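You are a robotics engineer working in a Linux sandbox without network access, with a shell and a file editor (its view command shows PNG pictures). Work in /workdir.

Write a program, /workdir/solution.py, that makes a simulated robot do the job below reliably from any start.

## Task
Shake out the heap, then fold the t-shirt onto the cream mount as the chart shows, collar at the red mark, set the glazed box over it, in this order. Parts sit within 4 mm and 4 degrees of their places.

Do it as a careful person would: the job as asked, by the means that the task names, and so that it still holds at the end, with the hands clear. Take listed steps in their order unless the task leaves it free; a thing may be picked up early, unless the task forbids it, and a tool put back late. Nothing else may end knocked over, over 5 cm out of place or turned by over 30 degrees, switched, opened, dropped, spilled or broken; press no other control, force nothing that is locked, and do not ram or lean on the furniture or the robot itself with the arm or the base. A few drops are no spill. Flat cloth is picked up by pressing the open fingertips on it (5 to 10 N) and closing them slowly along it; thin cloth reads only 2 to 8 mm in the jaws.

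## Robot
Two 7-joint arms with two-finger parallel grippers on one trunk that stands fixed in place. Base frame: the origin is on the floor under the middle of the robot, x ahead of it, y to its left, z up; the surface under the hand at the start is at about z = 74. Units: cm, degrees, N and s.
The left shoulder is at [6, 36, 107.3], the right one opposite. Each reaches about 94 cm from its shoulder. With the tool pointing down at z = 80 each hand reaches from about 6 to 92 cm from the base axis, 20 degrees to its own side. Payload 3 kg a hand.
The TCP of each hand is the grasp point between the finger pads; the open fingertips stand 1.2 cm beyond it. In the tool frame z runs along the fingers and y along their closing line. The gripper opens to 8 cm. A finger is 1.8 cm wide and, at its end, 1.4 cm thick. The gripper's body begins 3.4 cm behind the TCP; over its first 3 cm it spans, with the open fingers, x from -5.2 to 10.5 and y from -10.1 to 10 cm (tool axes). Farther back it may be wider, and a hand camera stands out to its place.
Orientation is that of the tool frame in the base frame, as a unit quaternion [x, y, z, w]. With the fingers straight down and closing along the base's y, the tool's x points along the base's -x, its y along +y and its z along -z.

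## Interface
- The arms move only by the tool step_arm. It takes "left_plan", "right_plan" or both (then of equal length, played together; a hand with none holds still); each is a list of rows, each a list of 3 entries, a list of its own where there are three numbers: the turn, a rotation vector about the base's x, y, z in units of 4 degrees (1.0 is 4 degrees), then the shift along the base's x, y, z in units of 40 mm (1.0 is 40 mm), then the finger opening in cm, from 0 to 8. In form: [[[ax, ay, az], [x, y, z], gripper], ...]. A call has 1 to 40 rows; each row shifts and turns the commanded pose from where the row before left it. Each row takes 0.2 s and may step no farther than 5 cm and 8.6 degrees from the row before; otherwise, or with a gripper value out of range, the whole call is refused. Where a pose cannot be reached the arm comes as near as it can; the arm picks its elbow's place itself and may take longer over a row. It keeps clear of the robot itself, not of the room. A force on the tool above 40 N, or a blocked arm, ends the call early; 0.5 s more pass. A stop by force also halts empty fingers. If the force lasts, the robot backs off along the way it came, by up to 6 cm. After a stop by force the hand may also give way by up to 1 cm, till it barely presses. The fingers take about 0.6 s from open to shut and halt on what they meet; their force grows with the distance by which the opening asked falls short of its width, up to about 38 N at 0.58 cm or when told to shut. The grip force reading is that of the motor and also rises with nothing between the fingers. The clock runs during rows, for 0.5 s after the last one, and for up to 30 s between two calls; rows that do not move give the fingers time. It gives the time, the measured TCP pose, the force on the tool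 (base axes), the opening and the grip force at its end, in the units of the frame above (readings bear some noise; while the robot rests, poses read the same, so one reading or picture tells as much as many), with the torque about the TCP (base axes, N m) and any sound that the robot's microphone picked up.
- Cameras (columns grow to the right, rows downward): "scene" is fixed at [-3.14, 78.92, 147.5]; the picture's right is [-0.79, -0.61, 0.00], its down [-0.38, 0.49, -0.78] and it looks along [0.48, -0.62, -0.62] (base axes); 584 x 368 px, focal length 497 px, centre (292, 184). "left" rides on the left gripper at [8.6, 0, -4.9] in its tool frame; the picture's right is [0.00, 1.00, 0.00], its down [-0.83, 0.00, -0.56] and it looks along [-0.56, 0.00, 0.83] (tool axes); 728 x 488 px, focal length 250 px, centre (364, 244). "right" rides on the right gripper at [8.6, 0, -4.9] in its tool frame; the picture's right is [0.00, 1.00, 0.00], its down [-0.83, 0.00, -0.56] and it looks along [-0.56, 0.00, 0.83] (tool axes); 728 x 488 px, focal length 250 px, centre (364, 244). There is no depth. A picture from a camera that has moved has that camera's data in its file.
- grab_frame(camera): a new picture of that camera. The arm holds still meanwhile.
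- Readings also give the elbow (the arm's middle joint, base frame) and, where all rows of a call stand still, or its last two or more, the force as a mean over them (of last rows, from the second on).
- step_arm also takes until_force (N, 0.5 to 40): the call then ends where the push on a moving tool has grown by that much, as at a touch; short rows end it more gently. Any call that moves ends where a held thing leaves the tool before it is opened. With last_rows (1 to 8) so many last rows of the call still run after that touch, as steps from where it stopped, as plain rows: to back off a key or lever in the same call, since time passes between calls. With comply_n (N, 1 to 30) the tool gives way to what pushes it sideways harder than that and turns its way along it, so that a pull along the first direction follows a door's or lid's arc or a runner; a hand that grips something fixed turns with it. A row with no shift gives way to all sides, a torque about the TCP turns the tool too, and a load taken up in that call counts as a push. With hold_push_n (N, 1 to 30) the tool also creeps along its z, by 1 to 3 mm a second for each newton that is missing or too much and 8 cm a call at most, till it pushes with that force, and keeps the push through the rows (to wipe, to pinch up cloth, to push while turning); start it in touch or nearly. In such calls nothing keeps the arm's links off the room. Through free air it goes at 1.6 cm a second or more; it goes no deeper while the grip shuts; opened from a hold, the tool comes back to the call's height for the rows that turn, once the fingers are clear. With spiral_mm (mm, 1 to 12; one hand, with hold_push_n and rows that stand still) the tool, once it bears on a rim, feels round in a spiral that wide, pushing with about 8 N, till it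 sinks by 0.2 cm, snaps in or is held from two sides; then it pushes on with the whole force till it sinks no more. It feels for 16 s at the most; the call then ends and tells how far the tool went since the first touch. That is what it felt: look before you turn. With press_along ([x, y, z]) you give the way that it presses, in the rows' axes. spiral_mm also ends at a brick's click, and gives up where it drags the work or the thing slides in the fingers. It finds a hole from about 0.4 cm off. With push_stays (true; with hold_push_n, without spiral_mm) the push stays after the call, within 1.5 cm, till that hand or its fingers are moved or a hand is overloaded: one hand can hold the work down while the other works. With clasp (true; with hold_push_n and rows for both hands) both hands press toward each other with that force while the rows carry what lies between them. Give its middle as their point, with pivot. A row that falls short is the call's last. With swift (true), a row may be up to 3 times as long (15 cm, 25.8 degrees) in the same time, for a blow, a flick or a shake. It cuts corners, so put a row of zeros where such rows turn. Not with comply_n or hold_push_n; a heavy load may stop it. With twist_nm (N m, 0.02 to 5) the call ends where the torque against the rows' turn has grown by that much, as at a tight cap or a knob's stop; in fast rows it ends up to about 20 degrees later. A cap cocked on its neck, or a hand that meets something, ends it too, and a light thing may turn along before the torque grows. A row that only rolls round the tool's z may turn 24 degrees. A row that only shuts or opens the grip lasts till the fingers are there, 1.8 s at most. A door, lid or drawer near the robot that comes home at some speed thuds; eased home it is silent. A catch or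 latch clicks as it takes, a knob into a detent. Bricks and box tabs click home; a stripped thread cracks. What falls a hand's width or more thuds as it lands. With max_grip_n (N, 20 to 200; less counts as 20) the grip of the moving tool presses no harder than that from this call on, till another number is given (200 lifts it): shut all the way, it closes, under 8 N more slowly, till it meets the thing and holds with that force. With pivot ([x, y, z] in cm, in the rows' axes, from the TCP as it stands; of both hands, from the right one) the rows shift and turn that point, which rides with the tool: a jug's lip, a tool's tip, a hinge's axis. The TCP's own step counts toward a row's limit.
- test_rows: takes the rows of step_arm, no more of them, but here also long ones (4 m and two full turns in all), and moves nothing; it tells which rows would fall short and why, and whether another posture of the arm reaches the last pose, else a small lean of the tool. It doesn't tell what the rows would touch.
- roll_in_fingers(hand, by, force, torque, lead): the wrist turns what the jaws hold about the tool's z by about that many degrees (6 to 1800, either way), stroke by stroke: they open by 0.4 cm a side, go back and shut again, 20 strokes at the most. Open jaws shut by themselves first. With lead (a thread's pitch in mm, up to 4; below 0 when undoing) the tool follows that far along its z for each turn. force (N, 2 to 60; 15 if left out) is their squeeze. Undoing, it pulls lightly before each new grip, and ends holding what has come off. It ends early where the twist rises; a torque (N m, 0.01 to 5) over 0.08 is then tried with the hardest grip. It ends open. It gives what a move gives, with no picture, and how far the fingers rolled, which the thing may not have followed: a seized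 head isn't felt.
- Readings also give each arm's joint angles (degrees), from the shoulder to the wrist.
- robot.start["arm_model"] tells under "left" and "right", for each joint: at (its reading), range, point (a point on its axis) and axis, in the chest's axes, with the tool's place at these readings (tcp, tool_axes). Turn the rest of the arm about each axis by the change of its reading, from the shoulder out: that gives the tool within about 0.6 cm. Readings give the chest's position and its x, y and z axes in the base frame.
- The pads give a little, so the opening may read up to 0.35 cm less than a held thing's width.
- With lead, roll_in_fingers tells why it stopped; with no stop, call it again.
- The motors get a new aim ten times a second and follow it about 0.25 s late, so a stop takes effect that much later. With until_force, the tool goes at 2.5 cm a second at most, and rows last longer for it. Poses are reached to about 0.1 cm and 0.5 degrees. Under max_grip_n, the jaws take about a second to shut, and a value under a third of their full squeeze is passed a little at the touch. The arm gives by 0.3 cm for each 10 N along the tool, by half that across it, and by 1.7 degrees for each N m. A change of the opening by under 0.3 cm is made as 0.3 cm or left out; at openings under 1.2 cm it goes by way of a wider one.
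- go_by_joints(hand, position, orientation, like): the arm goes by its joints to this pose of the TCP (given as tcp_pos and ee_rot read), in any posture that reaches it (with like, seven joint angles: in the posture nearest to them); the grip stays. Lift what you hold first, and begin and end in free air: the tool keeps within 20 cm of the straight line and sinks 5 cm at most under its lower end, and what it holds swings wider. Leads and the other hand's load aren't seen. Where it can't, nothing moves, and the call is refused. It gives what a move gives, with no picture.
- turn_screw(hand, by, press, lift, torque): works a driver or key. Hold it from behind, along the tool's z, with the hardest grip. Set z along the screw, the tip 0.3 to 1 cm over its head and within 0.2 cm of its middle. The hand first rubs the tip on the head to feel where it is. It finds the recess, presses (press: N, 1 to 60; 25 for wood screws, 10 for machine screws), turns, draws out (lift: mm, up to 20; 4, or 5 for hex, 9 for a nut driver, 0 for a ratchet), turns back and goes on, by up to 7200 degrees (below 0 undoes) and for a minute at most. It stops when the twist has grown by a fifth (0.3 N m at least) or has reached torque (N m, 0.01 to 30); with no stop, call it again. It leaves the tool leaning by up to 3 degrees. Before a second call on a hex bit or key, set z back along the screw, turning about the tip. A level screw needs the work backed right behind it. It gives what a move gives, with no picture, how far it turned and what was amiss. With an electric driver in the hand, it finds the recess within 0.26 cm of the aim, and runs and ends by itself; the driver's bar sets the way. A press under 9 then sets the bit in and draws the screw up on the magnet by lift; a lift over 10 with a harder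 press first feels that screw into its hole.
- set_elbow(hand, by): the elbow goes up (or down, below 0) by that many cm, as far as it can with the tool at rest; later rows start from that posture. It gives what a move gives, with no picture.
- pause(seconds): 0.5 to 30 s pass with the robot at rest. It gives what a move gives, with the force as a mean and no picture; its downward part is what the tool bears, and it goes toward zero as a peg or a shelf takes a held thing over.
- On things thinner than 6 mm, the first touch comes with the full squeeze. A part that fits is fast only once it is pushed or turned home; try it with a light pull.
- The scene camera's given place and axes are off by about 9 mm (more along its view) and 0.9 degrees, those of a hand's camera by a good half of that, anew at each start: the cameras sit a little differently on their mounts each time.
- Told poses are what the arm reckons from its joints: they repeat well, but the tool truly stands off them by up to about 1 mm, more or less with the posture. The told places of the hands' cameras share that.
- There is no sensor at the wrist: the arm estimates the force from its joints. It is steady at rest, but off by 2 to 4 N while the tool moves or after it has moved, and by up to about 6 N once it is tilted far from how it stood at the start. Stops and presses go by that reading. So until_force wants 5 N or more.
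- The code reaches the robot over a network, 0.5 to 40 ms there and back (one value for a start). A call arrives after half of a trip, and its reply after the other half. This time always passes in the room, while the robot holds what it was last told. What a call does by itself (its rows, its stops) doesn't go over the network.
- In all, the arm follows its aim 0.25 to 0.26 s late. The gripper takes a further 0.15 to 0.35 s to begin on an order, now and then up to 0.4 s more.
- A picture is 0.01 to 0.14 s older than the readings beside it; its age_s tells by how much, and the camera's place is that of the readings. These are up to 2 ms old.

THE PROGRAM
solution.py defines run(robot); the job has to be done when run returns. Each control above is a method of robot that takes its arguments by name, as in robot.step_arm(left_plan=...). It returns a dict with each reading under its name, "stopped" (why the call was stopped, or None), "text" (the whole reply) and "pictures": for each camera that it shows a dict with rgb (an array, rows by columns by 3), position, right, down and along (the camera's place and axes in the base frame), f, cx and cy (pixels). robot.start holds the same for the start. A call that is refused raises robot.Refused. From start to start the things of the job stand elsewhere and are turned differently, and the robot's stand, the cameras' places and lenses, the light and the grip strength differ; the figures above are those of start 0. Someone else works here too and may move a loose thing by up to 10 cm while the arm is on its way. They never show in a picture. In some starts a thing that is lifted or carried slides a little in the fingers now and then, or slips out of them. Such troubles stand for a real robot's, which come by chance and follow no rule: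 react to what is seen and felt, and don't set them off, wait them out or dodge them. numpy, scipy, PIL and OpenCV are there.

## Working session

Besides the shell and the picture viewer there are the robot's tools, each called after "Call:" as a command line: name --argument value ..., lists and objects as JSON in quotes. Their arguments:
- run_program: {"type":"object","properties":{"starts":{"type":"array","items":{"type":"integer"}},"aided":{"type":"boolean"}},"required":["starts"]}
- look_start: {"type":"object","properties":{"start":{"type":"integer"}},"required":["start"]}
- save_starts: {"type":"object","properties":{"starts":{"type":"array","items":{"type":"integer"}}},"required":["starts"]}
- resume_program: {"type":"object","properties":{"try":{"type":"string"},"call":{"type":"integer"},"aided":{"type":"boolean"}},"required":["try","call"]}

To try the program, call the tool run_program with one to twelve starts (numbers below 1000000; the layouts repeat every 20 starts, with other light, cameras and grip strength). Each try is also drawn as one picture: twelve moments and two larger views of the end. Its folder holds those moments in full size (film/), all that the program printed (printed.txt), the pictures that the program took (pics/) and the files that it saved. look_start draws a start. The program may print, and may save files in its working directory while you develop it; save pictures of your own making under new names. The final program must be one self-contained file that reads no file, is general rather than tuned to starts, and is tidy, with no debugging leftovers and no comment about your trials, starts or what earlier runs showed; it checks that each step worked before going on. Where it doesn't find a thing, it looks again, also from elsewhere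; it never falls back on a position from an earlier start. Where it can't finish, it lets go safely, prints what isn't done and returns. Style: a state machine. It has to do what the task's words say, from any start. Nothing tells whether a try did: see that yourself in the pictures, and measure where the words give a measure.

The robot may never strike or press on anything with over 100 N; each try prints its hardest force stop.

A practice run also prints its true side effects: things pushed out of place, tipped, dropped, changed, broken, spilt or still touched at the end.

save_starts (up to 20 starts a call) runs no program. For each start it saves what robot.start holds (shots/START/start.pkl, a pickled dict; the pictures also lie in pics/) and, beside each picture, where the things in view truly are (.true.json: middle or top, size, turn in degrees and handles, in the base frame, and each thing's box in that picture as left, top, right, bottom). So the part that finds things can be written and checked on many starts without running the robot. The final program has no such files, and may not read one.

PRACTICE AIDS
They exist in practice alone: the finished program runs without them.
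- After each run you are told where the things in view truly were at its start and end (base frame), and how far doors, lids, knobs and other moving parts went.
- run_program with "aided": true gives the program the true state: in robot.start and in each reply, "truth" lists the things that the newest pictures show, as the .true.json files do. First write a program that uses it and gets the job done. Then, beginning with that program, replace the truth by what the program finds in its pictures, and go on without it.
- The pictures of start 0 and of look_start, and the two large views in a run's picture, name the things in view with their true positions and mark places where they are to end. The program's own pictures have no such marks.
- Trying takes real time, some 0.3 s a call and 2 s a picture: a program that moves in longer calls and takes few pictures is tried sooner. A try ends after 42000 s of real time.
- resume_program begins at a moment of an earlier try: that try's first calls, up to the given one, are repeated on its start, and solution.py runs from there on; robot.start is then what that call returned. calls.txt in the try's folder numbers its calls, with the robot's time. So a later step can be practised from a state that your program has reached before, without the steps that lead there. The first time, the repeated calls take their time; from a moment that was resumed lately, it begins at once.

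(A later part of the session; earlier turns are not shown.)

```bash
cd /workdir; cat src/b_see.py
```

```text
# ---------------------------------------------------------------- pictures

WOOD_TINT = np.array([1.25, 1.05, 0.76])


class View:
    """A hand camera's picture. Fix is the camera's offset and turn from where it is told to be; gains undo its colour cast."""

    def __init__(self, picture, fix, gains=1.0):
        self.picture = picture
        self.rgb = (cv2.GaussianBlur(picture["rgb"].astype(np.float32), (0, 0), 0.8) + 4.0) * np.float32(gains)
        self.f, self.middle = picture["f"], np.array([picture["cx"], picture["cy"]]) - 0.5
        self.correct(fix)

    def correct(self, fix):
        told = np.array([self.picture[k] for k in ("right", "down", "along")]).T
        self.position = self.picture["position"] + told @ fix[:3]
        self.axes = told @ Rot.from_rotvec(fix[3:], degrees=True).as_matrix()

    def project(self, points):
        local = (points - self.position) @ self.axes
        return self.f * local[..., :2] / np.maximum(local[..., 2:], 1e-3) + self.middle

    def ground(self, pixels, z):
        rays = at((pixels - self.middle) / self.f, 1.0) @ self.axes.T
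        return (self.position + rays * ((z - self.position[2]) / rays[..., 2])[..., None])[..., :2]

    def sample(self, points):
        """Colours seen at a 2-d array of points, and whether each is in the picture."""
        pixels = self.project(points).astype(np.float32)
        inside = ((pixels > 1) & (pixels < np.array(self.rgb.shape[1::-1]) - 2)).all(axis=-1)
        return cv2.remap(self.rgb, pixels, None, cv2.INTER_LINEAR, borderMode=cv2.BORDER_REPLICATE), inside


class Grid:
    """A map of the table seen from above: rows run along x, columns along y."""

    def __init__(self, cell):
        self.cell, self.origin = cell, np.array([5.0, -45.0])
        self.points = self.world(np.moveaxis(np.indices((int(95 / cell), int(155 / cell))), 0, -1))

    def world(self, cells):
        return self.origin + self.cell * np.asarray(cells, float)

    def outline(self, mask):
        contour = max(cv2.findContours(mask.astype(np.uint8), cv2.RETR_EXTERNAL, cv2.CHAIN_APPROX_NONE)[0], key=len)
        return self.world(contour[:, 0, ::-1])


COARSE, FINE = Grid(0.5), Grid(0.2)


def search_rect(view, size, z, bands):
    """The level rectangle that best matches bands of (from, to, weight), measured outward from its edge."""
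    colours, inside = view.sample(at(COARSE.points, z))
    blue = np.log(colours[..., 2])
    blue = np.where(inside, blue, np.median(blue[inside])).astype(np.float32)
    reach = int((norm(np.array(size)) / 2 + 4) / COARSE.cell)
    offsets = (np.moveaxis(np.indices((2 * reach + 1,) * 2), 0, -1) - reach) * COARSE.cell
    best_score, best = -np.inf, None
    for yaw in range(-90, 90, 4):
        rect = Rect(np.zeros(2), yaw, size, z)
        outward = np.abs(rect.local(offsets)) - np.array(size) / 2
        halves = []
        for axis in (0, 1):
            masks = [(outward[..., axis] >= a) & (outward[..., axis] < b) & (outward[..., 1 - axis] < 0) for a, b, _ in bands]
            kernel = sum(weight * mask / mask.sum() for mask, (_, _, weight) in zip(masks, bands))
            halves.append(cv2.filter2D(blue, -1, kernel.astype(np.float32)))
        score = np.minimum(*halves) + 0.3 * np.maximum(*halves)
        cell = np.unravel_index(score.argmax(), score.shape)
        if score[cell] > best_score:
            best_score, best = score[cell], replace(rect, centre=COARSE.world(cell))
    return best


def edge_points(view, rect, reach, count=24):
    """Where bright turns dark across the rectangle's border: pixels, with the outward normal of their side."""
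    spots, normals = rect.border(count)
    steps = np.arange(-reach - 0.25, reach + 0.25, 0.03)
    colours, inside = view.sample(at(rect.world(spots[:, None] + steps[:, None] * normals[:, None]), rect.z))
    blue = colours[..., 2]
    fall = blue[:, :-12] - blue[:, 12:]
    peak, rows = fall.argmax(axis=1), np.arange(len(spots))
    near = np.abs(np.arange(fall.shape[1]) - peak[:, None]) < 12
    weights = np.maximum(fall - 0.6 * fall[rows, peak][:, None], 1e-6) * near
    offsets = (weights * steps[6:-6]).sum(axis=1) / weights.sum(axis=1)
    good = inside.all(axis=1) & (fall[rows, peak] > 0.1 * blue[rows, peak])
    return view.project(at(rect.world(spots + offsets[:, None] * normals), rect.z))[good], normals[good]


def edge_errors(view, rect, pixels, normals):
    local = rect.local(view.ground(pixels, rect.z))
    return (local * normals).sum(axis=1) - np.abs(normals) @ np.array(rect.size) / 2


def fit_rect(view, rect, sides=3):
    """The rectangle moved onto its edges in the picture; None where fewer of its sides show."""
    for reach in (1.2, 0.6, 0.4):
        pixels, normals = edge_points(view, rect, reach)
        if len(pixels) < 14:
            return None

        def errors(p):
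            return np.append(edge_errors(view, replace(rect, centre=p[:2], yaw=p[2]), pixels, normals) - p[3], p[3])

        fit = least_squares(errors, [*rect.centre, rect.yaw, 0.0], loss="cauchy", f_scale=0.12)
        rect = replace(rect, centre=fit.x[:2], yaw=fit.x[2])
    close = normals[np.abs(fit.fun[:-1]) < 0.2]
    shown = np.array([(close @ n > 0.5).sum() >= 8 for n in ([1, 0], [0, 1], [-1, 0], [0, -1])])
    return rect if shown.sum() >= sides and shown[::2].any() and shown[1::2].any() and abs(fit.x[3]) < 0.7 else None


def find_mount(view):
    return fit_rect(view, search_rect(view, MOUNT_SIZE, MOUNT_TOP, [(-2, 0, 0.5), (0, 1.5, -1), (2.2, 3.5, 0.5)]))


def find_box(view, foot=TABLE):
    return fit_rect(view, search_rect(view, BOX_SIZE, foot + BOX_HEIGHT, [(-2.6, -1.6, -0.5), (-1.2, 0, 1), (0.4, 1.5, -0.5)]))


def fit_camera(views, rect, finder, along):
    """The camera's fix, and the rectangle, that make several views of it agree; None if they don't.

    The search begins with the camera shifted along its view by the given distance.
    """
    p = np.array([0, 0, along, 0, 0, 0, *rect.centre, rect.yaw, 0.0])
    for view in views:
        view.correct(p[:6])

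    def errors(p, scale):
        fitted, parts = replace(rect, centre=p[6:8], yaw=p[8]), []
        for view in views:
            view.correct(p[:6])
        for view, edge in edges:
            parts.append(edge_errors(view, fitted, *edge) - p[9] * (view.position[2] - rect.z) / 30)
        parts = np.concatenate(parts)
        return np.concatenate([np.sign(parts) * scale * np.sqrt(np.log1p((parts / scale) ** 2)), 0.1 * p[:6], p[9:]])

    for scales in ((1.0, 0.2), (0.2, 0.05)):
        found = [(view, fit_rect(view, rect, sides=4) or finder(view)) for view in views]
        edges = [(view, edge_points(view, replace(r, yaw=wrap(r.yaw, 180, rect.yaw)), 0.4)) for view, r in found if r]
        if len(edges) < 3:
            return None
        for scale in scales:
            p = least_squares(errors, p, args=(scale,)).x
        misfit, rect = np.median(np.abs(errors(p, 1.0))), replace(rect, centre=p[6:8], yaw=p[8])
    return (p[:6], rect) if misfit < 0.06 and np.abs(p[:6]).max() < 3.2 else None


def rim_heights(views, box):
    """The heights of the rim's four corners, from views taken from different places."""
    edges = [edge_points(view, box, 0.9) for view in views]

    def errors(p):
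        rect, parts = replace(box, centre=p[:2], yaw=p[2]), []
        for view, (pixels, normals) in zip(views, edges):
            z = p[3] + rect.local(view.ground(pixels, p[3])) @ p[4:6]
            parts.append(edge_errors(view, replace(rect, z=z), pixels, normals) - p[6])
        return np.concatenate(parts)

    p = least_squares(errors, [*box.centre, box.yaw, box.z, 0, 0, 0], loss="cauchy", f_scale=0.08).x
    corners = np.array([[1, 1], [1, -1], [-1, 1], [-1, -1]]) * np.array(box.size) / 2
    return replace(box, centre=p[:2], yaw=p[2]), p[3] + corners @ p[4:6]


def colour_gains(views, rect):
    """The gains that give the table round this rectangle the tint of wood."""
    outward = (np.abs(rect.local(COARSE.points)) - np.array(rect.size) / 2).max(axis=-1)
    ring = (outward > 4) & (outward < 9)
    colours = np.vstack([colours[inside & ring] for colours, inside in (view.sample(at(COARSE.points, TABLE)) for view in views)])
    tints = colours / np.cbrt(colours.prod(axis=1, keepdims=True))
    tint = np.median(tints, axis=0)
    for _ in range(5):
        tint = np.median(tints[np.argsort(norm(tints - tint))[:len(tints) // 3]], axis=0)
    return WOOD_TINT / tint


def wood_mask(view):
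    """The bare table top on the coarse grid; cloth lying on it counts too."""
    colours, inside = view.sample(at(COARSE.points, TABLE))
    warm = colours[..., 0] / colours[..., 2] > 0.86 * WOOD_TINT[0] / WOOD_TINT[2]
    mask = (inside & warm & (colours[..., 1] > 30)).astype(np.uint8)
    return cv2.morphologyEx(mask, cv2.MORPH_OPEN, np.ones((3, 3), np.uint8)) > 0


def largest(mask):
    count, labels, stats, _ = cv2.connectedComponentsWithStats(mask.astype(np.uint8), connectivity=4)
    return labels == 1 + stats[1:, cv2.CC_STAT_AREA].argmax() if count > 1 else mask


def table_edges(views):
    """The x of the table's front edge, the y of its right end and the x of its back edge."""
    top = largest(sum(wood_mask(view).astype(int) for view in views) >= 2)
    xs, ys = COARSE.points[:, 0, 0], COARSE.points[0, :, 1]
    front = np.median(xs[top.argmax(axis=0)][top.sum(axis=0) > 20])
    right = np.median(ys[top.argmax(axis=1)][top.sum(axis=1) > 20])
    corner = (ys > right + 2) & (ys < right + 16)
    return front, right, np.percentile(xs[::-1][top[::-1].argmax(axis=0)][corner], 70)


def free_depth(view, front, y_low, y_high):
    """The x at which the first thing stands behind the free strip of table between two y."""
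    xs, ys = COARSE.points[:, 0, 0], COARSE.points[0, :, 1]
    taken = ~wood_mask(view)[:, (ys > y_low) & (ys < y_high)]
    taken[xs < front + 28] = False
    return np.percentile(xs[taken.argmax(axis=0)], 20) - COARSE.cell / 2
```

```bash
cd /workdir; cat src/c_cloth.py
```

```text
# ---------------------------------------------------------------- the shirt in pictures

SHIRT_HALF_WIDTH = 12.3
SHIRT_LENGTH = 34.1
SHIRT_TOP = ((0, 33.1), (4.2, SHIRT_LENGTH), (SHIRT_HALF_WIDTH, 30.1))  # neck, collar and shoulder: across from the middle, up from the hem
FOLDED_SIZE = (18.0, 15.0)


def cloth_masks(view, z):
    """The shirt, the star on its front and the bare wood, on the fine grid, and the cells that the picture covers."""
    colours, inside = view.sample(at(FINE.points, z))
    red, green, blue = np.moveaxis(np.log(colours), -1, 0)
    yellow = 2 * green - red - blue
    wood = inside & (red - blue > 0.3) & (yellow < 0.33)
    cloth = inside & (yellow > np.median(yellow[wood]) + 0.22) & (red - blue > 0.7)
    cloth = cv2.morphologyEx(cloth.astype(np.uint8), cv2.MORPH_OPEN, np.ones((3, 3), np.uint8))
    beside = cv2.morphologyEx(cloth, cv2.MORPH_CLOSE, np.ones((31, 31), np.uint8)) > 0
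    star = inside & beside & (blue - red > 0.28) & (colours[..., 2] > 45)
    return cv2.morphologyEx(cloth | star, cv2.MORPH_CLOSE, np.ones((3, 3), np.uint8)) > 0, star, wood, inside


class Shape:
    """The shirt as it is seen from above, in front of a given x."""

    def __init__(self, view, z, far):
        cloth, star, _, inside = cloth_masks(view, z)
        self.z, self.mask = z, binary_fill_holes(largest(cloth & (FINE.points[..., 0] < far)))
        self.area, self.star = (self.mask.sum() * FINE.cell ** 2, (star & self.mask).sum() * FINE.cell ** 2)
        self.whole = self.area > 60 and inside[binary_dilation(self.mask, iterations=3)].all()
        if self.area > 0:
            self.points, self.outline = FINE.points[self.mask], FINE.outline(self.mask)
            self.centre = self.points.mean(axis=0)

    def corner(self, direction, near=None, radius=4.0):
        """The outline's farthest point in a direction, and the way in which the cloth points there."""
        points = self.outline if near is None else self.outline[norm(self.outline - near) < radius]
        if not len(points):
            raise Trouble("a corner of the shirt is not where it was laid")
        reach = points @ heading(direction)
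        tip = points[reach.argmax()]
        tip = points[(reach > reach.max() - 0.25) & (norm(points - tip) < 2)].mean(axis=0)
        return tip, angle_of(tip - self.points[norm(self.points - tip) < 5].mean(axis=0))

    def matches(self, view, point):
        """Whether a close view shows the cloth round a point as this shape has it."""
        cloth, _, wood, _ = cloth_masks(view, self.z)
        near = (cloth | wood) & (norm(FINE.points - point) < 5)
        return (cloth != self.mask)[near].sum() <= 0.2 * near.sum()

    def hem(self):
        """The corners and the outward direction of a near edge that is straight, as long as the hem and has square sides."""
        ring = self.outline
        bends = cv2.approxPolyDP(ring.astype(np.float32), 0.45, True)[:, 0]
        bends = [int(norm(ring - bend).argmin()) for bend in bends]
        best_error, best = 1.0, None
        for first, last in permutations(bends, 2):
            a, b = ring[first], ring[last]
            width = norm(b - a)
            if abs(width - 2 * SHIRT_HALF_WIDTH) > 3.2:
                continue
            frame = Rect((a + b) / 2, angle_of(b - a), (width, 0), TABLE)
            local = frame.local(np.roll(ring, -first, axis=0))
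            inward = np.sign(frame.local(self.centre)[1])
            if abs(wrap(frame.yaw + 90 * inward)) > 50:
                continue
            edge, rest = np.split(local * [1, inward], [(last - first) % len(ring)])
            sides = [part[:np.argmax(norm(part - part[0]) > 5.5) + 1] for part in (rest, rest[::-1])]
            slants = [angle_of((side[-1] - side[len(side) // 4]) * [sign, 1]) - 90 for side, sign in zip(sides, (1, -1))]
            error = max(np.abs(edge[:, 1]).max() / 1.6, np.abs(slants).max() / 30, abs(sum(slants)) / 42)
            error += abs(width - 2 * SHIRT_HALF_WIDTH) / 12
            if error < best_error:
                best_error, best = error, (a, b, frame.yaw - 90 * inward)
        if not best:
            return None
        a, b, outward = best
        diagonals = [outward + wrap(angle_of(p - q) - outward) / 2 for p, q in ((a, b), (b, a))]
        return [self.corner(d, p)[0] for p, d in zip((a, b), diagonals)], outward

    def distance(self, points):
        """How far points lie outside the outline; below zero inside."""
        if not hasattr(self, "field"):
            self.field = FINE.cell * (distance_transform_edt(~self.mask) - distance_transform_edt(self.mask))
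        return map_coordinates(self.field, ((points - FINE.origin) / FINE.cell).T, order=1, mode="nearest")

    def extent(self, frame, axis, low, high):
        """The least and the greatest place of the cloth along one of the frame's axes, within a band of the other."""
        local = frame.local(self.points)
        band = local[(local[:, 1 - axis] >= low) & (local[:, 1 - axis] <= high), axis]
        return (band.min(), band.max()) if len(band) else (np.nan, np.nan)


def fit_shirt(shape, folds, front):
    """Fits the outline of a shirt whose collar is toward the robot, without its sleeves; folds are side: distance.

    Returns its frame (origin at the middle of the hem, first axis toward the collar), by how much
    it falls short in length, and the misfit of the top, of the sides and of the hem.
    """
    halves = {side: folds.get(side, SHIRT_HALF_WIDTH) for side in (1, -1)}
    across = np.arange(1.0 - min(halves[-1], 11), min(halves[1], 11) - 0.9, 0.5)
    top = np.column_stack([np.interp(np.abs(across), *zip(*SHIRT_TOP)), across])
    hem = np.column_stack([np.zeros_like(across), across])
    sides = np.array([(v, side * half) for side, half in halves.items() for v in np.arange(4, 28 if side in folds else 15, 0.5)])
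    weights = np.where(np.abs(sides[:, 1]) < SHIRT_HALF_WIDTH, 0.4, 1.0)

    def parts(p):
        frame = Rect(p[:2], p[2], (0, 0), TABLE)
        points = frame.world(top - [p[3], 0])
        points[:, 0] = np.maximum(points[:, 0], front - 1)  # what hangs over the table's edge looks shorter
        on_top = shape.distance(points)
        on_top = np.where(points[:, 0] > front - 1, on_top, np.maximum(on_top, 0))
        return on_top, shape.distance(frame.world(sides)), shape.distance(frame.world(hem))

    def errors(p):
        on_top, on_sides, on_hem = parts(p)
        return np.concatenate([0.6 * on_top, weights * on_sides, 0.6 * on_hem, [0.1 * p[3]]])

    p = [*(shape.centre + [17, (halves[1] - halves[-1]) * 0.65]), 180.0, 0.0]
    for scale in (2.0, 0.5):
        p = least_squares(errors, p, loss="soft_l1", f_scale=scale, x_scale=[1, 1, 4, 1]).x
    return Rect(p[:2], p[2], (0, 0), TABLE), p[3], [np.percentile(np.abs(part), 85) for part in parts(p)]


def fit_packet(shape, yaw):
    """The rectangle that a folded shirt fills, and whether it is neat: of the chart's size, square and face up."""
    rect = Rect(shape.centre, yaw, (0, 0), shape.z)
    for _ in range(3):
        half = np.ptp(rect.local(shape.points), axis=0) / 2
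        along, across = np.linspace(-0.7, 0.6, 14) * half[0], np.linspace(-0.7, 0.7, 14) * half[1]
        sides = np.array([shape.extent(rect, 1, v - 0.3, v + 0.3) for v in along])
        ends = np.array([shape.extent(rect, 0, u - 0.3, u + 0.3) for u in across])
        low = np.array([np.nanmedian(ends[:, 0]), np.nanmedian(sides[:, 0])])
        high = np.array([np.nanpercentile(ends[:, 1], 75), np.nanmedian(sides[:, 1])])
        slope = theilslopes(np.nan_to_num(sides.mean(axis=1)), along)[0]
        rect = Rect(rect.world((low + high) / 2), rect.yaw + math.degrees(slope), tuple(high - low), shape.z)
    sticking_out = (np.abs(rect.local(shape.outline)) - np.array(rect.size) / 2).max()
    return rect, (np.abs(np.subtract(rect.size, FOLDED_SIZE)).max() < 2.2 and sticking_out < 1.4
                  and shape.area > 0.88 * np.prod(rect.size) and shape.star > 5)
```

```bash
cd /workdir; cat src/d_move.py src/e_job.py
```

```text
# ---------------------------------------------------------------- motion

def pose(xy, z, yaw, pitch=0.0, roll=0.0):
    return np.array([xy[0], xy[1], z, yaw, pitch, roll], float)


def moved(start, x=0.0, y=0.0, z=0.0):
    return start + [x, y, z, 0, 0, 0]


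def camera_over(xy, z, yaw=0.0, pitch=22.0):
    """The pose that puts a hand's camera at this place, with the fingers out of its view of what is below."""
    return pose(xy, z, yaw, pitch) - np.append(tool(yaw, pitch).apply([8.6, 0, -4.9]), [0, 0, 0])


def wrist(hand, where):
    """Where the wrist is, from the shoulder, when the hand has this pose."""
    return where[:3] - tool(*where[3:]).apply([0, 0, 20.7]) - SHOULDER[hand]


def within_reach(hand, wish):
    """The pose, drawn in where the arm would be stretched, or put forward where it would be cramped."""
    out = wrist(hand, wish)
    if norm(out) < 36:
        return moved(wish, x=math.sqrt(36 ** 2 - norm(out[1:]) ** 2) - out[0])
    return moved(wish, *(out[:2] * min(0.0, math.sqrt(76 ** 2 - out[2] ** 2) / norm(out[:2]) - 1)))


class Arms:
    """Queues rows for both hands and plays them. A pose is x, y, z, yaw, pitch and roll."""

    def __init__(self, robot):
        self.robot, self.reading = robot, robot.start
        self.sent_gap = {hand: min(8.0, self.read(hand, "finger_gap")) for hand in HANDS}
        self.forget()

    def read(self, hand, name):
        return self.reading[f"{hand}_{name}"]

    def measured(self, hand):
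        yaw, roll, pitch = (Rot.from_quat(self.read(hand, "ee_rot")) * tool().inv()).as_euler("ZXY", degrees=True)
        return np.array([*self.read(hand, "tcp_pos"), wrap(yaw, near=-60 * SIDE[hand]), pitch, roll])

    def elbow_out(self, hand):
        """How far the elbow stands outward of the upright plane through shoulder and wrist."""
        across = heading(angle_of(wrist(hand, self.measured(hand))) + 90 * SIDE[hand])
        return (self.read(hand, "elbow") - SHOULDER[hand])[:2] @ across

    def forget(self):
        """Drops the queued rows and goes on from where the hands are."""
        self.pose, self.gap = {hand: self.measured(hand) for hand in HANDS}, dict(self.sent_gap)
        self.rows, self.used = [(self.pose, self.gap)], set()

    def row(self, poses, gap=None):
        self.pose = {**self.pose, **poses}
        self.gap = {hand: float(gap) if gap is not None and hand in poses else self.gap[hand] for hand in HANDS}
        self.rows.append((self.pose, self.gap))
        self.used |= set(poses)
        return self

    def line(self, poses, gap=None, step=7.0, turn=16.0):
        starts = self.pose
        changes = {hand: poses[hand] - starts[hand] for hand in poses}
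        rows = max(math.ceil(max(norm(c[:3]) / step, norm(c[3:]) / turn, 0.5)) for c in changes.values())
        for share in np.arange(1, rows + 1) / rows:
            self.row({hand: starts[hand] + share * changes[hand] for hand in poses}, gap)
        return self

    def shift(self, hands, gap=None, step=7.0, **by):
        return self.line({hand: moved(self.pose[hand], **by) for hand in hands}, gap, step)

    def still(self, hands, gap=None, rows=1):
        for _ in range(rows):
            self.row({hand: self.pose[hand] for hand in hands}, gap)
        return self

    def plans(self, rows):
        """The steps from each of these rows to the next, in the units of step_arm."""
        def step(old, new):
            turn = (tool(*new[3:]) * tool(*old[3:]).inv()).as_rotvec(degrees=True)
            return (turn / 4).tolist(), ((new[:3] - old[:3]) / 4).tolist()

        return {f"{hand}_plan": [[*step(old[hand], new[hand]), gap[hand]] for (old, _), (new, gap) in zip(rows, rows[1:])]
                for hand in self.used}

    def reachable(self):
        """Whether the queued rows could be run; they are dropped."""
        picks = np.linspace(0, len(self.rows) - 1, min(len(self.rows), 41)).round().astype(int)
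        plans = self.plans([self.rows[pick] for pick in picks])
        self.forget()
        return "fall short" not in self.robot.test_rows(**plans)["text"]

    def play(self, **options):
        """Runs the queued rows; raises Trouble where they are stopped or the hands don't arrive."""
        goals = {hand: self.pose[hand] for hand in self.used}
        self.send(**options)
        if self.missed(goals):
            self.line(goals, step=3.0, turn=6.0).send()
            if self.missed(goals):
                raise Trouble("a hand did not reach its place")

    def play_or_back_out(self, hand):
        """Runs the queued rows of a hand that holds the box; where they fail, takes it back the way it came."""
        way = [poses[hand] for poses, _ in self.rows]
        try:
            self.play()
        except Trouble:
            if self.read(hand, "finger_gap") > BOX_WALL / 2:
                for where in way[int(norm(way - self.pose[hand]).argmin())::-1]:
                    self.row({hand: where})
                self.send()
            raise

    def missed(self, goals):
        return any(norm((self.pose[h] - goal)[:3]) > 1.2 or norm((self.pose[h] - goal)[3:]) > 5 for h, goal in goals.items())

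    def send(self, **options):
        """Runs the queued rows; raises Trouble where they are stopped."""
        self.sent_gap = self.gap
        for plans in [self.plans(self.rows[first:first + 41]) for first in range(0, len(self.rows) - 1, 40)]:
            swift = any(norm(turn) > 2.14 or norm(shift) > 1.24 for plan in plans.values() for turn, shift, _ in plan)
            self.call(self.robot.step_arm, **plans, **options, **({"swift": True} if swift else {}))

    def take_posture(self, hand, like):
        """Brings the arm's joints near to these angles, with the hand where it is or close by."""
        for offset in ((0, 0, 0), (0, 3 * SIDE[hand], 4), (-3, 0, 7)):
            where = moved(self.pose[hand], *offset)
            with suppress(Trouble):
                return self.call(self.robot.go_by_joints, hand=hand, position=where[:3].tolist(),
                                 orientation=tool(*where[3:]).as_quat().tolist(), like=like)

    def call(self, control, **arguments):
        try:
            self.reading = control(**arguments)
        except self.robot.Refused as refusal:
            raise Trouble(str(refusal)) from refusal
        finally:
            self.forget()
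        if self.reading["stopped"]:
            raise Trouble(self.reading["stopped"])


@dataclass
class Bite:
    """A pinch of cloth: one finger presses on the spot, and the other starts outward of it."""
    spot: np.ndarray
    outward: float
    yaw: float  # of the two ways round for the hand, the one nearer to this is taken
    lean: float = 0.0
    opening: float = 4.0
    layers: int = 2
    tilt: float = 1.4
    floor: float = TABLE

    def pose(self, lift=0.0):
        """The open hand just above the cloth, tilted so that the outer finger reaches the lowest layer."""
        yaw = wrap(self.outward - 90, 180, self.yaw)
        roll = -self.tilt * (heading(self.outward) @ heading(yaw + 90))
        xy = self.spot + self.opening / 2 * heading(self.outward)
        return pose(xy, self.floor + 1.7 + 0.15 * self.layers + lift, yaw, self.lean, roll)


# ---------------------------------------------------------------- the job

ELBOW_UP = [-7, -12, 0, 125, 0, 67, -7]  # joint angles, alike for both arms
ELBOW_OUT = [-50, 35, 72, 136, -50, 44, 59]
CARRY_PITCH = 10.0  # leaning the hand keeps the elbow from folding to its limit
GRIPPER_BODY = [(x, y, -3.4) for x, half in ((-5.2, 10), (3.5, 10), (10.5, 5)) for y in np.linspace(-half, half, 21)]
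SHUT_DRAG = 1.65  # shutting fingers draw the whole shirt along by this much
LENGTHWISE = 0  # the shirt was laid by its hem, with its collar toward the robot
CROSSWISE = 180  # it was laid by two tips, with its lowest corner toward the robot
MOST_PINCHES = 26
MOST_FAILURES = 6  # of one state in a row
MOST_VISITS = {"park_box": 12, "set_box": 5, "reset_box": 3}


def grip_height(pitch):
    """How far above the rim the TCP stays, so that the inner finger clears the glass."""
    return 0.15 + 0.8 * math.sin(math.radians(pitch))


class Job:
    """Each state is a method that does one step, checks it and returns the next state."""

    def __init__(self, robot):
        self.robot, self.arms = robot, Arms(robot)
        self.fix, self.gains = {hand: np.zeros(6) for hand in HANDS}, {hand: 1.0 for hand in HANDS}
        self.tail = None  # the direction in which the shirt's lowest corner came to lie
        self.middle = 0.0  # the y of the work place
        self.pinches = self.spreads = self.hem_tries = self.nudges = 0
        self.failed = Counter()  # by state, since it last worked

    # ---- looking

    def view(self, hand):
        return View(self.robot.grab_frame(camera=hand)["pictures"][hand], self.fix[hand], self.gains[hand])

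    def travel(self, poses, gap=None):
        """Queues a way to these poses that stays above what stands on the table."""
        arms, safe = self.arms, TABLE + 13
        low = [hand for hand in poses if arms.pose[hand][2] < safe - 1]
        if low:
            arms.line({hand: within_reach(hand, moved(arms.pose[hand], z=safe - arms.pose[hand][2])) for hand in low}, step=4.5)
        arms.line({hand: within_reach(hand, moved(p, z=max(0.0, safe - p[2]))) for hand, p in poses.items()}, gap)
        if any(p[2] < safe for p in poses.values()):
            arms.line(poses, step=4.5)
        return arms

    def untwist(self):
        """Takes an arm that has wound itself up back to its plain posture, high above the table."""
        arms, high = self.arms, {hand: pose((54, 42 * side), TABLE + 37, 0) for hand, side in SIDE.items()}

        def wound():
            return [hand for hand in HANDS if np.abs(arms.read(hand, "joint angles")[2:5:2]).max() > 45 or arms.elbow_out(hand) < -4]

        if wound():
            self.travel(high).send()
        for hand in wound():
            arms.take_posture(hand, ELBOW_UP)

    def spread_elbows(self):
        """Brings both hands over the work place with the elbows swung outward, so that they can work close together."""
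        self.travel(self.pair_at(self.front + 27, TABLE + 14, 32)).play()
        for hand in HANDS:
            if abs(self.arms.elbow_out(hand) - 17) > 3:
                self.arms.take_posture(hand, ELBOW_OUT)

    def look(self, hand, where, gap=8, **others):
        self.travel({hand: within_reach(hand, where), **others}, gap).still([hand]).send()
        return self.view(hand)

    def look_at(self, hand, xy, height, **others):
        """A picture from above a place; one that is far off is seen aslant."""
        ahead = max(0.0, xy[0] - 56)
        return self.look(hand, camera_over((xy[0] - ahead, xy[1]), TABLE + height, pitch=22 - ahead / 2), **others)

    def find(self, hand, finder, near, height, name, **others):
        """Looks for a rectangle from above a place, then from round about it; returns it and the view."""
        for offset in ((0, 0), (4, 12), (4, -12), (-8, 0)):
            view = self.look_at(hand, np.add(near, offset), height, **others)
            rect = finder(view)
            if rect:
                return rect, view
        raise Trouble(f"the {name} is not to be seen")

    def calibrate(self, hand, finder, near, name):
        """Learns how the hand's camera sits from four views of a rectangle; returns that and the views."""
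        rect, first = self.find(hand, finder, near, 44, name)
        aside = 2.0 * self.failed["survey"]
        views = [first] + [self.look(hand, camera_over(rect.centre + offset - aside, rect.z + height + aside, -SIDE[hand] * yaw))
                           for yaw, height, offset in ((170, 31, (2, -6)), (85, 25, (5, 0)), (0, 31, (-3, 7)))]
        found = next(filter(None, (fit_camera(views, rect, finder, along) for along in (0, 1.3, -1.3))), None)
        if not found:
            raise Trouble(f"the {hand} camera's views do not agree")
        self.fix[hand], rect = found
        self.gains[hand] = self.gains[hand] * colour_gains(views, rect)
        return rect, [View(view.picture, self.fix[hand], self.gains[hand]) for view in views]

    def survey(self):
        starts = {"left": (45, 55), "right": (45, -8)}
        self.travel({hand: camera_over(xy, TABLE + 44) for hand, xy in starts.items()}, gap=8).play()
        self.mount, _ = self.calibrate("left", find_mount, starts["left"], "mount")
        self.box, views = self.calibrate("right", find_box, starts["right"], "box")
        self.front, self.right, self.back = table_edges(views)
        if not (self.front < self.mount.centre[0] - 8 and self.back > self.front + 55 and self.right < self.box.centre[1] - 6):
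            raise Trouble("the table's edges are not to be seen")
        self.middle = max(self.right + 22.5, 0.0)
        self.bay = np.array([self.front + 30, self.right + 12])
        self.shirt_y = self.mount.centre[1] - 33
        return self.park_box
```

```bash
cd /workdir; cat src/f_shirt.py
```

```text
    # ---- handling cloth

    def rest(self, hand):
        return {hand: pose((self.front + 22, self.middle + 44 * SIDE[hand]), TABLE + 30, 0)}

    def see_shirt(self, height=0.4):
        """The shirt's outline from above where it was left, else from other places along the table."""
        for y in (self.shirt_y, self.middle + 30, self.middle, self.mount.centre[1]):
            hand = "left" if y > self.middle + 12 else "right"
            view = self.look(hand, camera_over((self.front + 15, y), TABLE + 38), **self.rest(OTHER[hand]))
            shape = Shape(view, TABLE + height, self.far + 2)
            if shape.whole:
                self.shirt_y = y
                return shape
        raise Trouble("the shirt is not to be seen")

    def overreach(self, *poses):
        """By how much a hand in these poses would reach into the chart or the parked box."""
        x, y, z = np.vstack([where[:3] + tool(*where[3:]).apply(GRIPPER_BODY) for where in poses]).T
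        limit = self.far + 0.36 * (z - TABLE)
        at_box = (z < self.box.z + 0.6) & (y < self.box.centre[1] + BOX_SIZE[0] / 2 + 2)
        limit = np.where(at_box, np.minimum(limit, self.box.centre[0] - BOX_SIZE[1] / 2), limit)
        return np.where(y < self.mount.centre[1] - 4, x + 1.0 - limit, -100.0).max()

    def drawn_in(self, bite):
        """The bite, moved toward the robot where the hand would otherwise reach too far."""
        return replace(bite, spot=bite.spot - [max(0.0, self.overreach(bite.pose(lift=-0.6))), 0])

    def approach(self, bites):
        """Queues the way to above the bites; two hands come in from their own sides."""
        arms, hovers = self.arms, {hand: bite.pose(lift=6) for hand, bite in bites.items()}
        opening = max(bite.opening for bite in bites.values())
        if len(bites) == 1:
            (hand, hover), = hovers.items()
            return self.travel({hand: moved(hover, z=6), **self.rest(OTHER[hand])}, opening).line(hovers)
        apart = max(0.0, 13 - (hovers["left"] - hovers["right"])[1] / 2)
        arms.line({hand: within_reach(hand, moved(p, y=apart * SIDE[hand], z=2)) for hand, p in hovers.items()}, opening, 4.9, 8.5)
        return arms.line(hovers, step=4, turn=8)

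    def choose(self, options, then=None):
        """The first set of bites that the hands can reach, together with the move that is to follow."""
        options = [bites for bites in options if self.overreach(*(bite.pose(lift=-0.6) for bite in bites.values())) < 0.1]
        self.untwist()
        if any(len(bites) == 2 for bites in options):
            self.spread_elbows()
        for bites in options:
            self.approach(bites).line({hand: bite.pose(lift=-0.6) for hand, bite in bites.items()})
            if then:
                then()
            if self.arms.reachable():
                return bites
        raise Trouble("the hands can't get at the cloth")

    def pinch(self, bites, shape=None):
        """Presses the fingers on the cloth and shuts them slowly; with a shape, first checks that it still lies so."""
        arms, hands = self.arms, list(bites)
        self.pinches += 1
        self.approach(bites)
        if shape:
            arms.still(hands).play()
            if not all(shape.matches(self.view(hand), bite.spot) for hand, bite in bites.items()):
                raise Trouble("the shirt is no longer where it was seen")
        arms.line({hand: bite.pose(lift=1.5) for hand, bite in bites.items()}, step=3.5)
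        arms.line({hand: bite.pose() for hand, bite in bites.items()}).play()
        arms.still(hands, rows=3)
        for gap in np.linspace(arms.gap[hands[0]], 0, 7)[1:]:
            arms.still(hands, gap)
        try:
            arms.still(hands).send(hold_push_n=7)
        except Trouble:  # a stop by force halts the fingers
            arms.shift(hands, z=0.2).still(hands, gap=0).send()
        self.check_hold(hands)

    def check_hold(self, hands):
        if any(self.arms.read(hand, "finger_gap") < 0.08 for hand in hands):
            raise Trouble("the cloth is not between the fingers")

    def leave(self, hands, wipe=(0, 0), opening=2.6):
        """Queues rows that open the fingers a little, wipe the pinched edge flat, and take the hands up and apart."""
        arms, apart = self.arms, 9 * (len(hands) - 1)
        arms.still(hands, gap=opening).shift(hands, step=1.3, x=wipe[0], y=wipe[1]).shift(hands, step=1.5, z=3)
        return arms.line({hand: within_reach(hand, moved(arms.pose[hand], y=apart * SIDE[hand], z=8)) for hand in hands}, step=4.9)

    def let_go(self, hands, wipe=(0, 0), opening=2.6):
        self.check_hold(hands)
        self.leave(hands, wipe, opening).send()

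    def press_slide(self, hand, start, xy, yaw):
        """Presses the open fingertips on folded cloth and slides it under them."""
        arms = self.arms
        self.untwist()
        self.travel({hand: moved(start, z=3), **self.rest(OTHER[hand])}, gap=8).line({hand: start}, step=1.2).play()
        arms.still([hand], rows=4).line({hand: pose(xy, arms.pose[hand][2], yaw)}, step=0.4, turn=2)
        arms.still([hand], rows=2).send(hold_push_n=8)
        arms.shift([hand], step=2, z=4).play()

    def shake(self, hands):
        self.arms.still(hands)
        for way in (5, -10, 10, -5):
            self.arms.row({hand: moved(self.arms.pose[hand], z=way) for hand in hands})
        self.arms.still(hands).play()
        self.check_hold(hands)

    def loose_bites(self, hand, tip, pointing):
        """Ways to pinch up a tip of the cloth, with what each costs in straying from the best one."""
        spot = tip - 3.2 * heading(pointing)
        spot[0] = max(spot[0], self.front + 2)
        for yaw in (0, 45, 90, 135):
            outward = wrap(90 - yaw * SIDE[hand], 180, pointing)
            bite = self.drawn_in(Bite(spot, outward, -yaw * SIDE[hand], opening=4.5, floor=self.floor_at(spot)))
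            yield abs(outward - pointing) + 0.4 * yaw + 20 * norm(bite.spot - spot), bite

    def pair_at(self, x, z, span, yaw=0.0, lean=0.0):
        """Both hands side by side over the middle of the work place; lean takes the wrists away from the robot."""
        pitch, roll = lean * heading(yaw)
        return {hand: pose((x, self.middle + side * span / 2), z, -side * yaw, pitch, -side * roll) for hand, side in SIDE.items()}

    def farthest_pair(self, limit, *rest):
        """The pair of poses at this x, or as far out as the chart and the box allow."""
        return self.pair_at(limit - max(0.0, self.overreach(*self.pair_at(limit, *rest).values())), *rest)

    def hang_pair(self, x, z, stretch, yaw, lean):
        """Queues the way up to where the cloth hangs between the hands; returns the distance between them."""
        arms = self.arms
        span = norm((arms.pose["left"] - arms.pose["right"])[:2]) + stretch
        arms.shift(HANDS, step=3.5, x=max(0.0, 31 - min(p[0] for p in arms.pose.values())), z=6)
        arms.line(self.pair_at(x, z, span, yaw, lean))
        return span

    # ---- spreading the shirt

    def sort_out(self):
        """Looks at the shirt and picks the move that brings it nearer to lying flat and face down."""
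        self.shape = shape = self.see_shirt(1.5 if self.tail is None else 0.6)
        self.folds, self.nudges = {}, 0
        if self.tail is None:
            return self.shake_out
        if self.tail == LENGTHWISE:
            if self.lies_flat(shape):
                return self.turn_over if shape.star > 2 else self.fold_sides
            self.tips = [shape.corner(250), shape.corner(110)]
        else:
            self.hem = self.tail == CROSSWISE and shape.hem()
            if self.hem and self.hem_tries < 2:
                return self.lay_by_hem
            tip = shape.corner(self.tail)
            other = shape.outline[norm(shape.outline - tip[0]).argmax()]
            self.tips = sorted([tip, shape.corner(angle_of(other - tip[0]), other)], key=lambda corner: corner[0][1])
        return self.spread if self.spreads < 3 and norm(self.tips[0][0] - self.tips[1][0]) > 28 else self.shake_out

    def lies_flat(self, shape):
        self.frame, short, misfit = fit_shirt(shape, {}, self.front)
        sleeves = shape.extent(self.frame, 1, 17, 34)
        return (max(misfit) < 1.5 and abs(short) < 2.5 and abs(self.frame.yaw - 180) < 12
                and min(-sleeves[0], sleeves[1]) > SHIRT_HALF_WIDTH + 1.4)

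    def shake_out(self):
        """Lifts the shirt by a tip, shakes it and trails it along the table, so that its lowest corner comes out."""
        arms, shape = self.arms, self.shape
        ways = [self.tail] if self.tail else (90, 135, 180, 225, 270)
        tip, pointing = max((shape.corner(way) for way in ways), key=lambda corner: norm(corner[0] - shape.centre))
        hand = "left" if tip[1] > self.middle else "right"
        options = sorted(self.loose_bites(hand, tip, pointing), key=lambda option: option[0])
        self.pinch(self.choose({hand: bite} for _, bite in options))
        side, x = SIDE[hand], self.front + 17
        self.spreads, self.hem_tries, self.tail = 0, 0, 90 * side
        arms.line({hand: moved(arms.pose[hand], x=0.3 * (x - arms.pose[hand][0]), z=12)}, step=4)
        arms.line({hand: pose((x, self.middle + 22 * side), TABLE + 45, -60 * side, 15)})
        self.shake([hand])
        self.shirt_y = self.middle
        arms.shift([hand], z=-4).line({hand: pose((x, self.middle - 18 * side), TABLE + 2.5, -90 * side)}, step=5.5).play()
        self.let_go([hand])
        return self.sort_out

    def spread(self):
        """Hangs the shirt from its last lowest corner and the one farthest from that; in the end these are the sleeves."""
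        arms, (right, left) = self.arms, self.tips
        options = sorted(product(self.loose_bites("left", *left), self.loose_bites("right", *right)), key=lambda o: o[0][0] + o[1][0])
        self.spreads += 1

        def hang():
            return self.hang_pair(self.front + 16, TABLE + 37, 1.2, 0, 10)

        self.pinch(self.choose(({"left": a, "right": b} for (_, a), (_, b) in options), hang))
        self.hem_tries, self.tail, span = 0, CROSSWISE, hang()
        self.shake(HANDS)
        self.shirt_y = self.middle
        arms.line(self.pair_at(self.front + 2, TABLE + 28, span, lean=25)).still(HANDS)
        arms.line(self.farthest_pair(self.front + 28.5, TABLE + 2.5, span, 0, 5), step=4.5).play()
        self.let_go(HANDS)
        return self.sort_out

    def hem_bites(self, depth):
        corners, outward = self.hem
        corners = sorted(corners, key=lambda tip: -tip[1])
        for hand, tip, other in zip(HANDS, corners, corners[::-1]):
            along = wrap(angle_of(tip - other), near=outward)
            spot = tip - depth * heading(outward) - 1.5 * heading(along)
            spot[0] = max(spot[0], self.front + 1.3)
            yield hand, Bite(spot, outward, -90 * SIDE[hand], opening=depth + 1.2)

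    def lay_by_hem(self):
        """Hangs the shirt from its hem, shakes it and lays it away from the robot."""
        arms, yaw = self.arms, 90
        self.hem_tries += 1

        def hang():
            return self.hang_pair(self.front + 13, TABLE + 39, 0.7, yaw, 15)

        def lay(span):
            end = self.farthest_pair(self.front + 32, TABLE + 2.3, span, yaw, -18)
            start = max(19.5, end["left"][0] - self.RUN)
            arms.line(self.pair_at(start, TABLE + 36, span, yaw, 25), step=4).still(HANDS)
            arms.line(self.pair_at(start + self.SLANT, TABLE + 25, span, yaw, 22), step=4)
            return arms.line(end, step=4)

        self.pinch(self.choose((dict(self.hem_bites(depth)) for depth in (2.5, 4)), lambda: lay(hang())))
        self.spreads, self.tail, span = 0, LENGTHWISE, hang()
        self.shake(HANDS)
        lay(span).play()
        self.let_go(HANDS)
        return self.sort_out

    def side_bites(self, side):
        """Ways to take one side of the flat shirt: one hand at the sleeve's tip, the other at the hem's corner."""
        shape, frame = self.shape, self.frame
        outward, own = frame.yaw + 90 * side, "right" if side > 0 else "left"

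        def spot(v, depth):
            return frame.world((v, shape.extent(frame, 1, v - 1, v + 1)[side > 0] - side * depth))

        tip = shape.corner(outward, frame.world((24, side * 18)), 9)[0]
        sleeve = Bite(spot(np.clip(frame.local(tip)[0], 22.5, 26), 2.8), outward, 0, opening=3.6)
        for hand, lean in product((own, OTHER[own]), (10, 17, 3)):
            yield {hand: sleeve, OTHER[hand]: self.drawn_in(Bite(spot(2.0, 2.3), outward, 0, lean, 3.6))}

    def turn_side(self, side, aside):
        """Queues the way of the pinched side: up till the shirt hangs, and down toward the other side."""
        arms, hangs, ends = self.arms, {}, {}
        hem = self.front + 32 - max(0.0, self.overreach(pose((self.front + 30, self.middle), TABLE + 2, 0, 10)))
        for hand, start in arms.pose.items():
            v, u = self.frame.local(start) * [1, side] - [0, 1.8]
            hangs[hand] = pose((hem - v, self.middle - side * aside), TABLE + 21 + u, 0, np.interp(hem - v, [30, 36, 45], [12, 0, 8]))
            ends[hand] = pose((hem - v, self.middle + side * (22 - aside + u)), TABLE + 2.1, 0, min(start[4], 10))
        return arms.shift(HANDS, step=3.5, z=5).line(hangs, step=5.5).still(HANDS).line(ends, step=4)

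    def turn_over(self):
        """The shirt lies face up: lifts it by its left side and lays it down toward the right."""
        wipe = (0, -2.5)
        self.pinch(self.choose(self.side_bites(-1), lambda: self.turn_side(-1, 18) and self.leave(HANDS, wipe)), self.shape)
        self.turn_side(-1, 18).play()
        self.let_go(HANDS, wipe)
        return self.sort_out

    # ---- folding

    def fold_over(self, crease, inward, landing, lean=0.0):
        """Queues arcs that carry the pinched cloth over a crease to its mirror image, ending at the landing height."""
        starts = self.arms.pose
        radii = {hand: (crease - start[:2]) @ heading(inward) for hand, start in starts.items()}
        rows = max(8, math.ceil(1.1 * max(radii.values())))
        for share in np.arange(1, rows + 1) / rows:
            cos, sin = heading(180 * share)
            self.arms.row({hand: starts[hand] + [*(radius * max(2 * share, 1 - cos) * heading(inward)),
                                                 0.8 * radius * sin + (landing - starts[hand][2]) * min(1, 3 * share),
                                                 0, 0, SIDE[hand] * lean * max(0.0, 2 * share - 1)]
                           for hand, radius in radii.items()})
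        return self.arms

    def fold_sides(self):
        """Folds one side in with its sleeve, the better spread one first."""
        self.shape = shape = self.see_shirt()
        self.frame, self.short, misfit = frame, _, _ = fit_shirt(shape, self.folds, self.front)
        reach = dict(zip((-1, 1), np.abs(shape.extent(frame, 1, 0, SHIRT_LENGTH))))
        if max(misfit) > 2.2 or abs(self.short) > 3 + 2 * self.nudges or any(reach[side] > half + 2.2 for side, half in self.folds.items()):
            return self.sort_out
        if len(self.folds) == 2:
            return self.slide_strip if self.overhang() > 0.3 and self.nudges < 3 else self.fold_top
        side = -next(iter(self.folds)) if self.folds else max(reach, key=reach.get)
        outward, half = heading(frame.yaw + 90 * side), FOLDED_SIZE[1] / 2
        if self.folds:  # takes the shirt back to the middle of the work place
            pull = np.clip((self.middle - frame.world((17, 0))[1]) * outward[1] - 1, 0, 6)
        else:  # draws a tucked sleeve out from under the other side
            pull = 6.0 * (reach[-side] < 17)

        def fold():
            self.arms.shift(HANDS, step=1.5, x=pull * outward[0], y=pull * outward[1], z=0.1 * pull)
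            crease = frame.world((0, side * (half + SHUT_DRAG + pull)))
            return self.fold_over(crease, angle_of(-outward), TABLE + 2.1 + 0.3 * len(self.folds))

        self.pinch(self.choose(self.side_bites(side), lambda: fold() and self.leave(HANDS, -3 * outward)), shape)
        self.folds[side] = half
        fold().play()
        self.let_go(HANDS, -3 * outward)
        return self.fold_sides

    def top_bites(self, lean):
        """A bite at each upper corner of the strip, where all its layers end together."""
        shape, frame, depth = self.shape, self.frame, 2.8 + 0.6 * min(2, self.failed["fold_top"])
        low, high = shape.extent(frame, 1, 27 - self.short, 30 - self.short)
        for hand, across in zip(HANDS, (low + 1, high - 1)):
            v = shape.extent(frame, 0, across - 0.4, across + 0.4)[1] - depth
            yield hand, Bite(frame.world((v, across)), frame.yaw, -90 * SIDE[hand], -lean, depth + 1.2, layers=4, tilt=self.TILT)

    def overhang(self):
        """By how much the outer fingers would stand beyond the table's edge, where they can't lift the cloth."""
        return self.front + 0.9 - min(bite.spot[0] - bite.opening for _, bite in self.top_bites(0))

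    def slide_strip(self):
        """Slides the strip away from the table's edge."""
        spot, yaw = self.frame.world((14, 0)), self.frame.yaw - 180
        self.nudges += 1
        self.press_slide("left" if spot[1] > self.middle else "right", pose(spot, TABLE + 2.1, yaw),
                         spot + (self.overhang() + 0.4) * heading(yaw), yaw)
        return self.fold_sides

    def fold_top(self):
        """Turns the upper half over onto the lower one. To stay clear of the chart, the strip is first drawn
        back, and the hands lean as they land."""
        arms, frame, landing, lean = self.arms, self.frame, TABLE + 3.3, 18
        inward = -heading(frame.yaw)
        crease, wipe = frame.world((SHIRT_LENGTH - self.short - self.TOP + 2.0, 0)), 3 * inward

        def fold():
            ends = [p + [*(2 * ((crease - p[:2]) @ inward) * inward + wipe), landing - p[2], 0, 0, lean * SIDE[hand]]
                    for hand, p in arms.pose.items()]
            back = -inward * max(1.5, self.overreach(*ends))
            arms.shift(HANDS, step=1.3, x=back[0], y=back[1], z=0.4)
            return self.fold_over(crease + back, frame.yaw + 180, landing, lean)

        options = (dict(self.top_bites(apart)) for apart in (2, 5, 8, 12))
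        self.pinch(self.choose(options, lambda: fold() and self.leave(HANDS, wipe)), self.shape)
        fold().play()
        self.let_go(HANDS, wipe, opening=2.0)
        return self.carry_shirt

    def see_mount(self):
        mount, view = self.find("left", find_mount, self.mount.centre, 31, "mount", **self.rest("right"))
        self.mount = replace(mount, yaw=wrap(mount.yaw, 180))
        return view

    def floor_at(self, spot):
        return MOUNT_TOP if (np.abs(self.mount.local(spot)) < np.array(MOUNT_SIZE) / 2 + 4).all() else TABLE

    def carry_shirt(self):
        """Draws the folded shirt by its side along the table and up onto the mount; lifted, it would fall open."""
        arms, shape = self.arms, self.see_shirt(1.2)
        packet, neat = fit_packet(shape, 0)
        if not neat:
            return self.sort_out
        self.see_mount()
        held = np.array([1.2, packet.size[1] / 2 - 3])
        spot, goal = packet.world(held), self.mount.world(held + [0.7, 1.2])
        bite = Bite(spot, packet.yaw + 90, 0, opening=4.6, layers=7, tilt=4.9, floor=self.floor_at(spot))
        self.pinch(self.choose([{"left": bite}]), shape)
        for before, height, step in ((40, 3.6, 2.0), (24, 4.4, 2.5), (12, 5.1, 1.5), (-0.6, 4.7, 1.5), (0, 3.5, 0.7)):
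            if before <= 0 or goal[1] - before > spot[1] + 6:
                arms.line({"left": pose(goal - (0, before), TABLE + height, self.mount.yaw)}, step=step)
        self.shirt_y, self.nudges = (spot[1] + goal[1]) / 2, 0
        arms.play()
        self.shirt_y = self.mount.centre[1]
        self.let_go(["left"], opening=5)
        return self.centre_shirt

    def centre_shirt(self):
        """Checks the folded shirt on the mount, and slides it till it lies square in the middle."""
        shape = Shape(self.see_mount(), MOUNT_TOP + 1.2, self.mount.centre[0] + 15)
        if not shape.whole or shape.centre[1] < self.mount.centre[1] - 6:
            return self.carry_shirt
        packet, neat = fit_packet(shape, self.mount.yaw)
        goal = self.mount.world((0.3, 0))
        off, askew = norm(packet.centre - goal), abs(packet.yaw - self.mount.yaw)
        slack = 1 + self.nudges // 3
        if neat and self.nudges and off < 0.3 * slack and askew < 2 * slack:
            return self.fetch_box
        if self.nudges >= (7 if neat else 2):
            return self.sort_out
        self.nudges += 1
        self.press_slide("left", pose(packet.centre, MOUNT_TOP + 2.4, packet.yaw), goal, self.mount.yaw)
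        return self.centre_shirt
```

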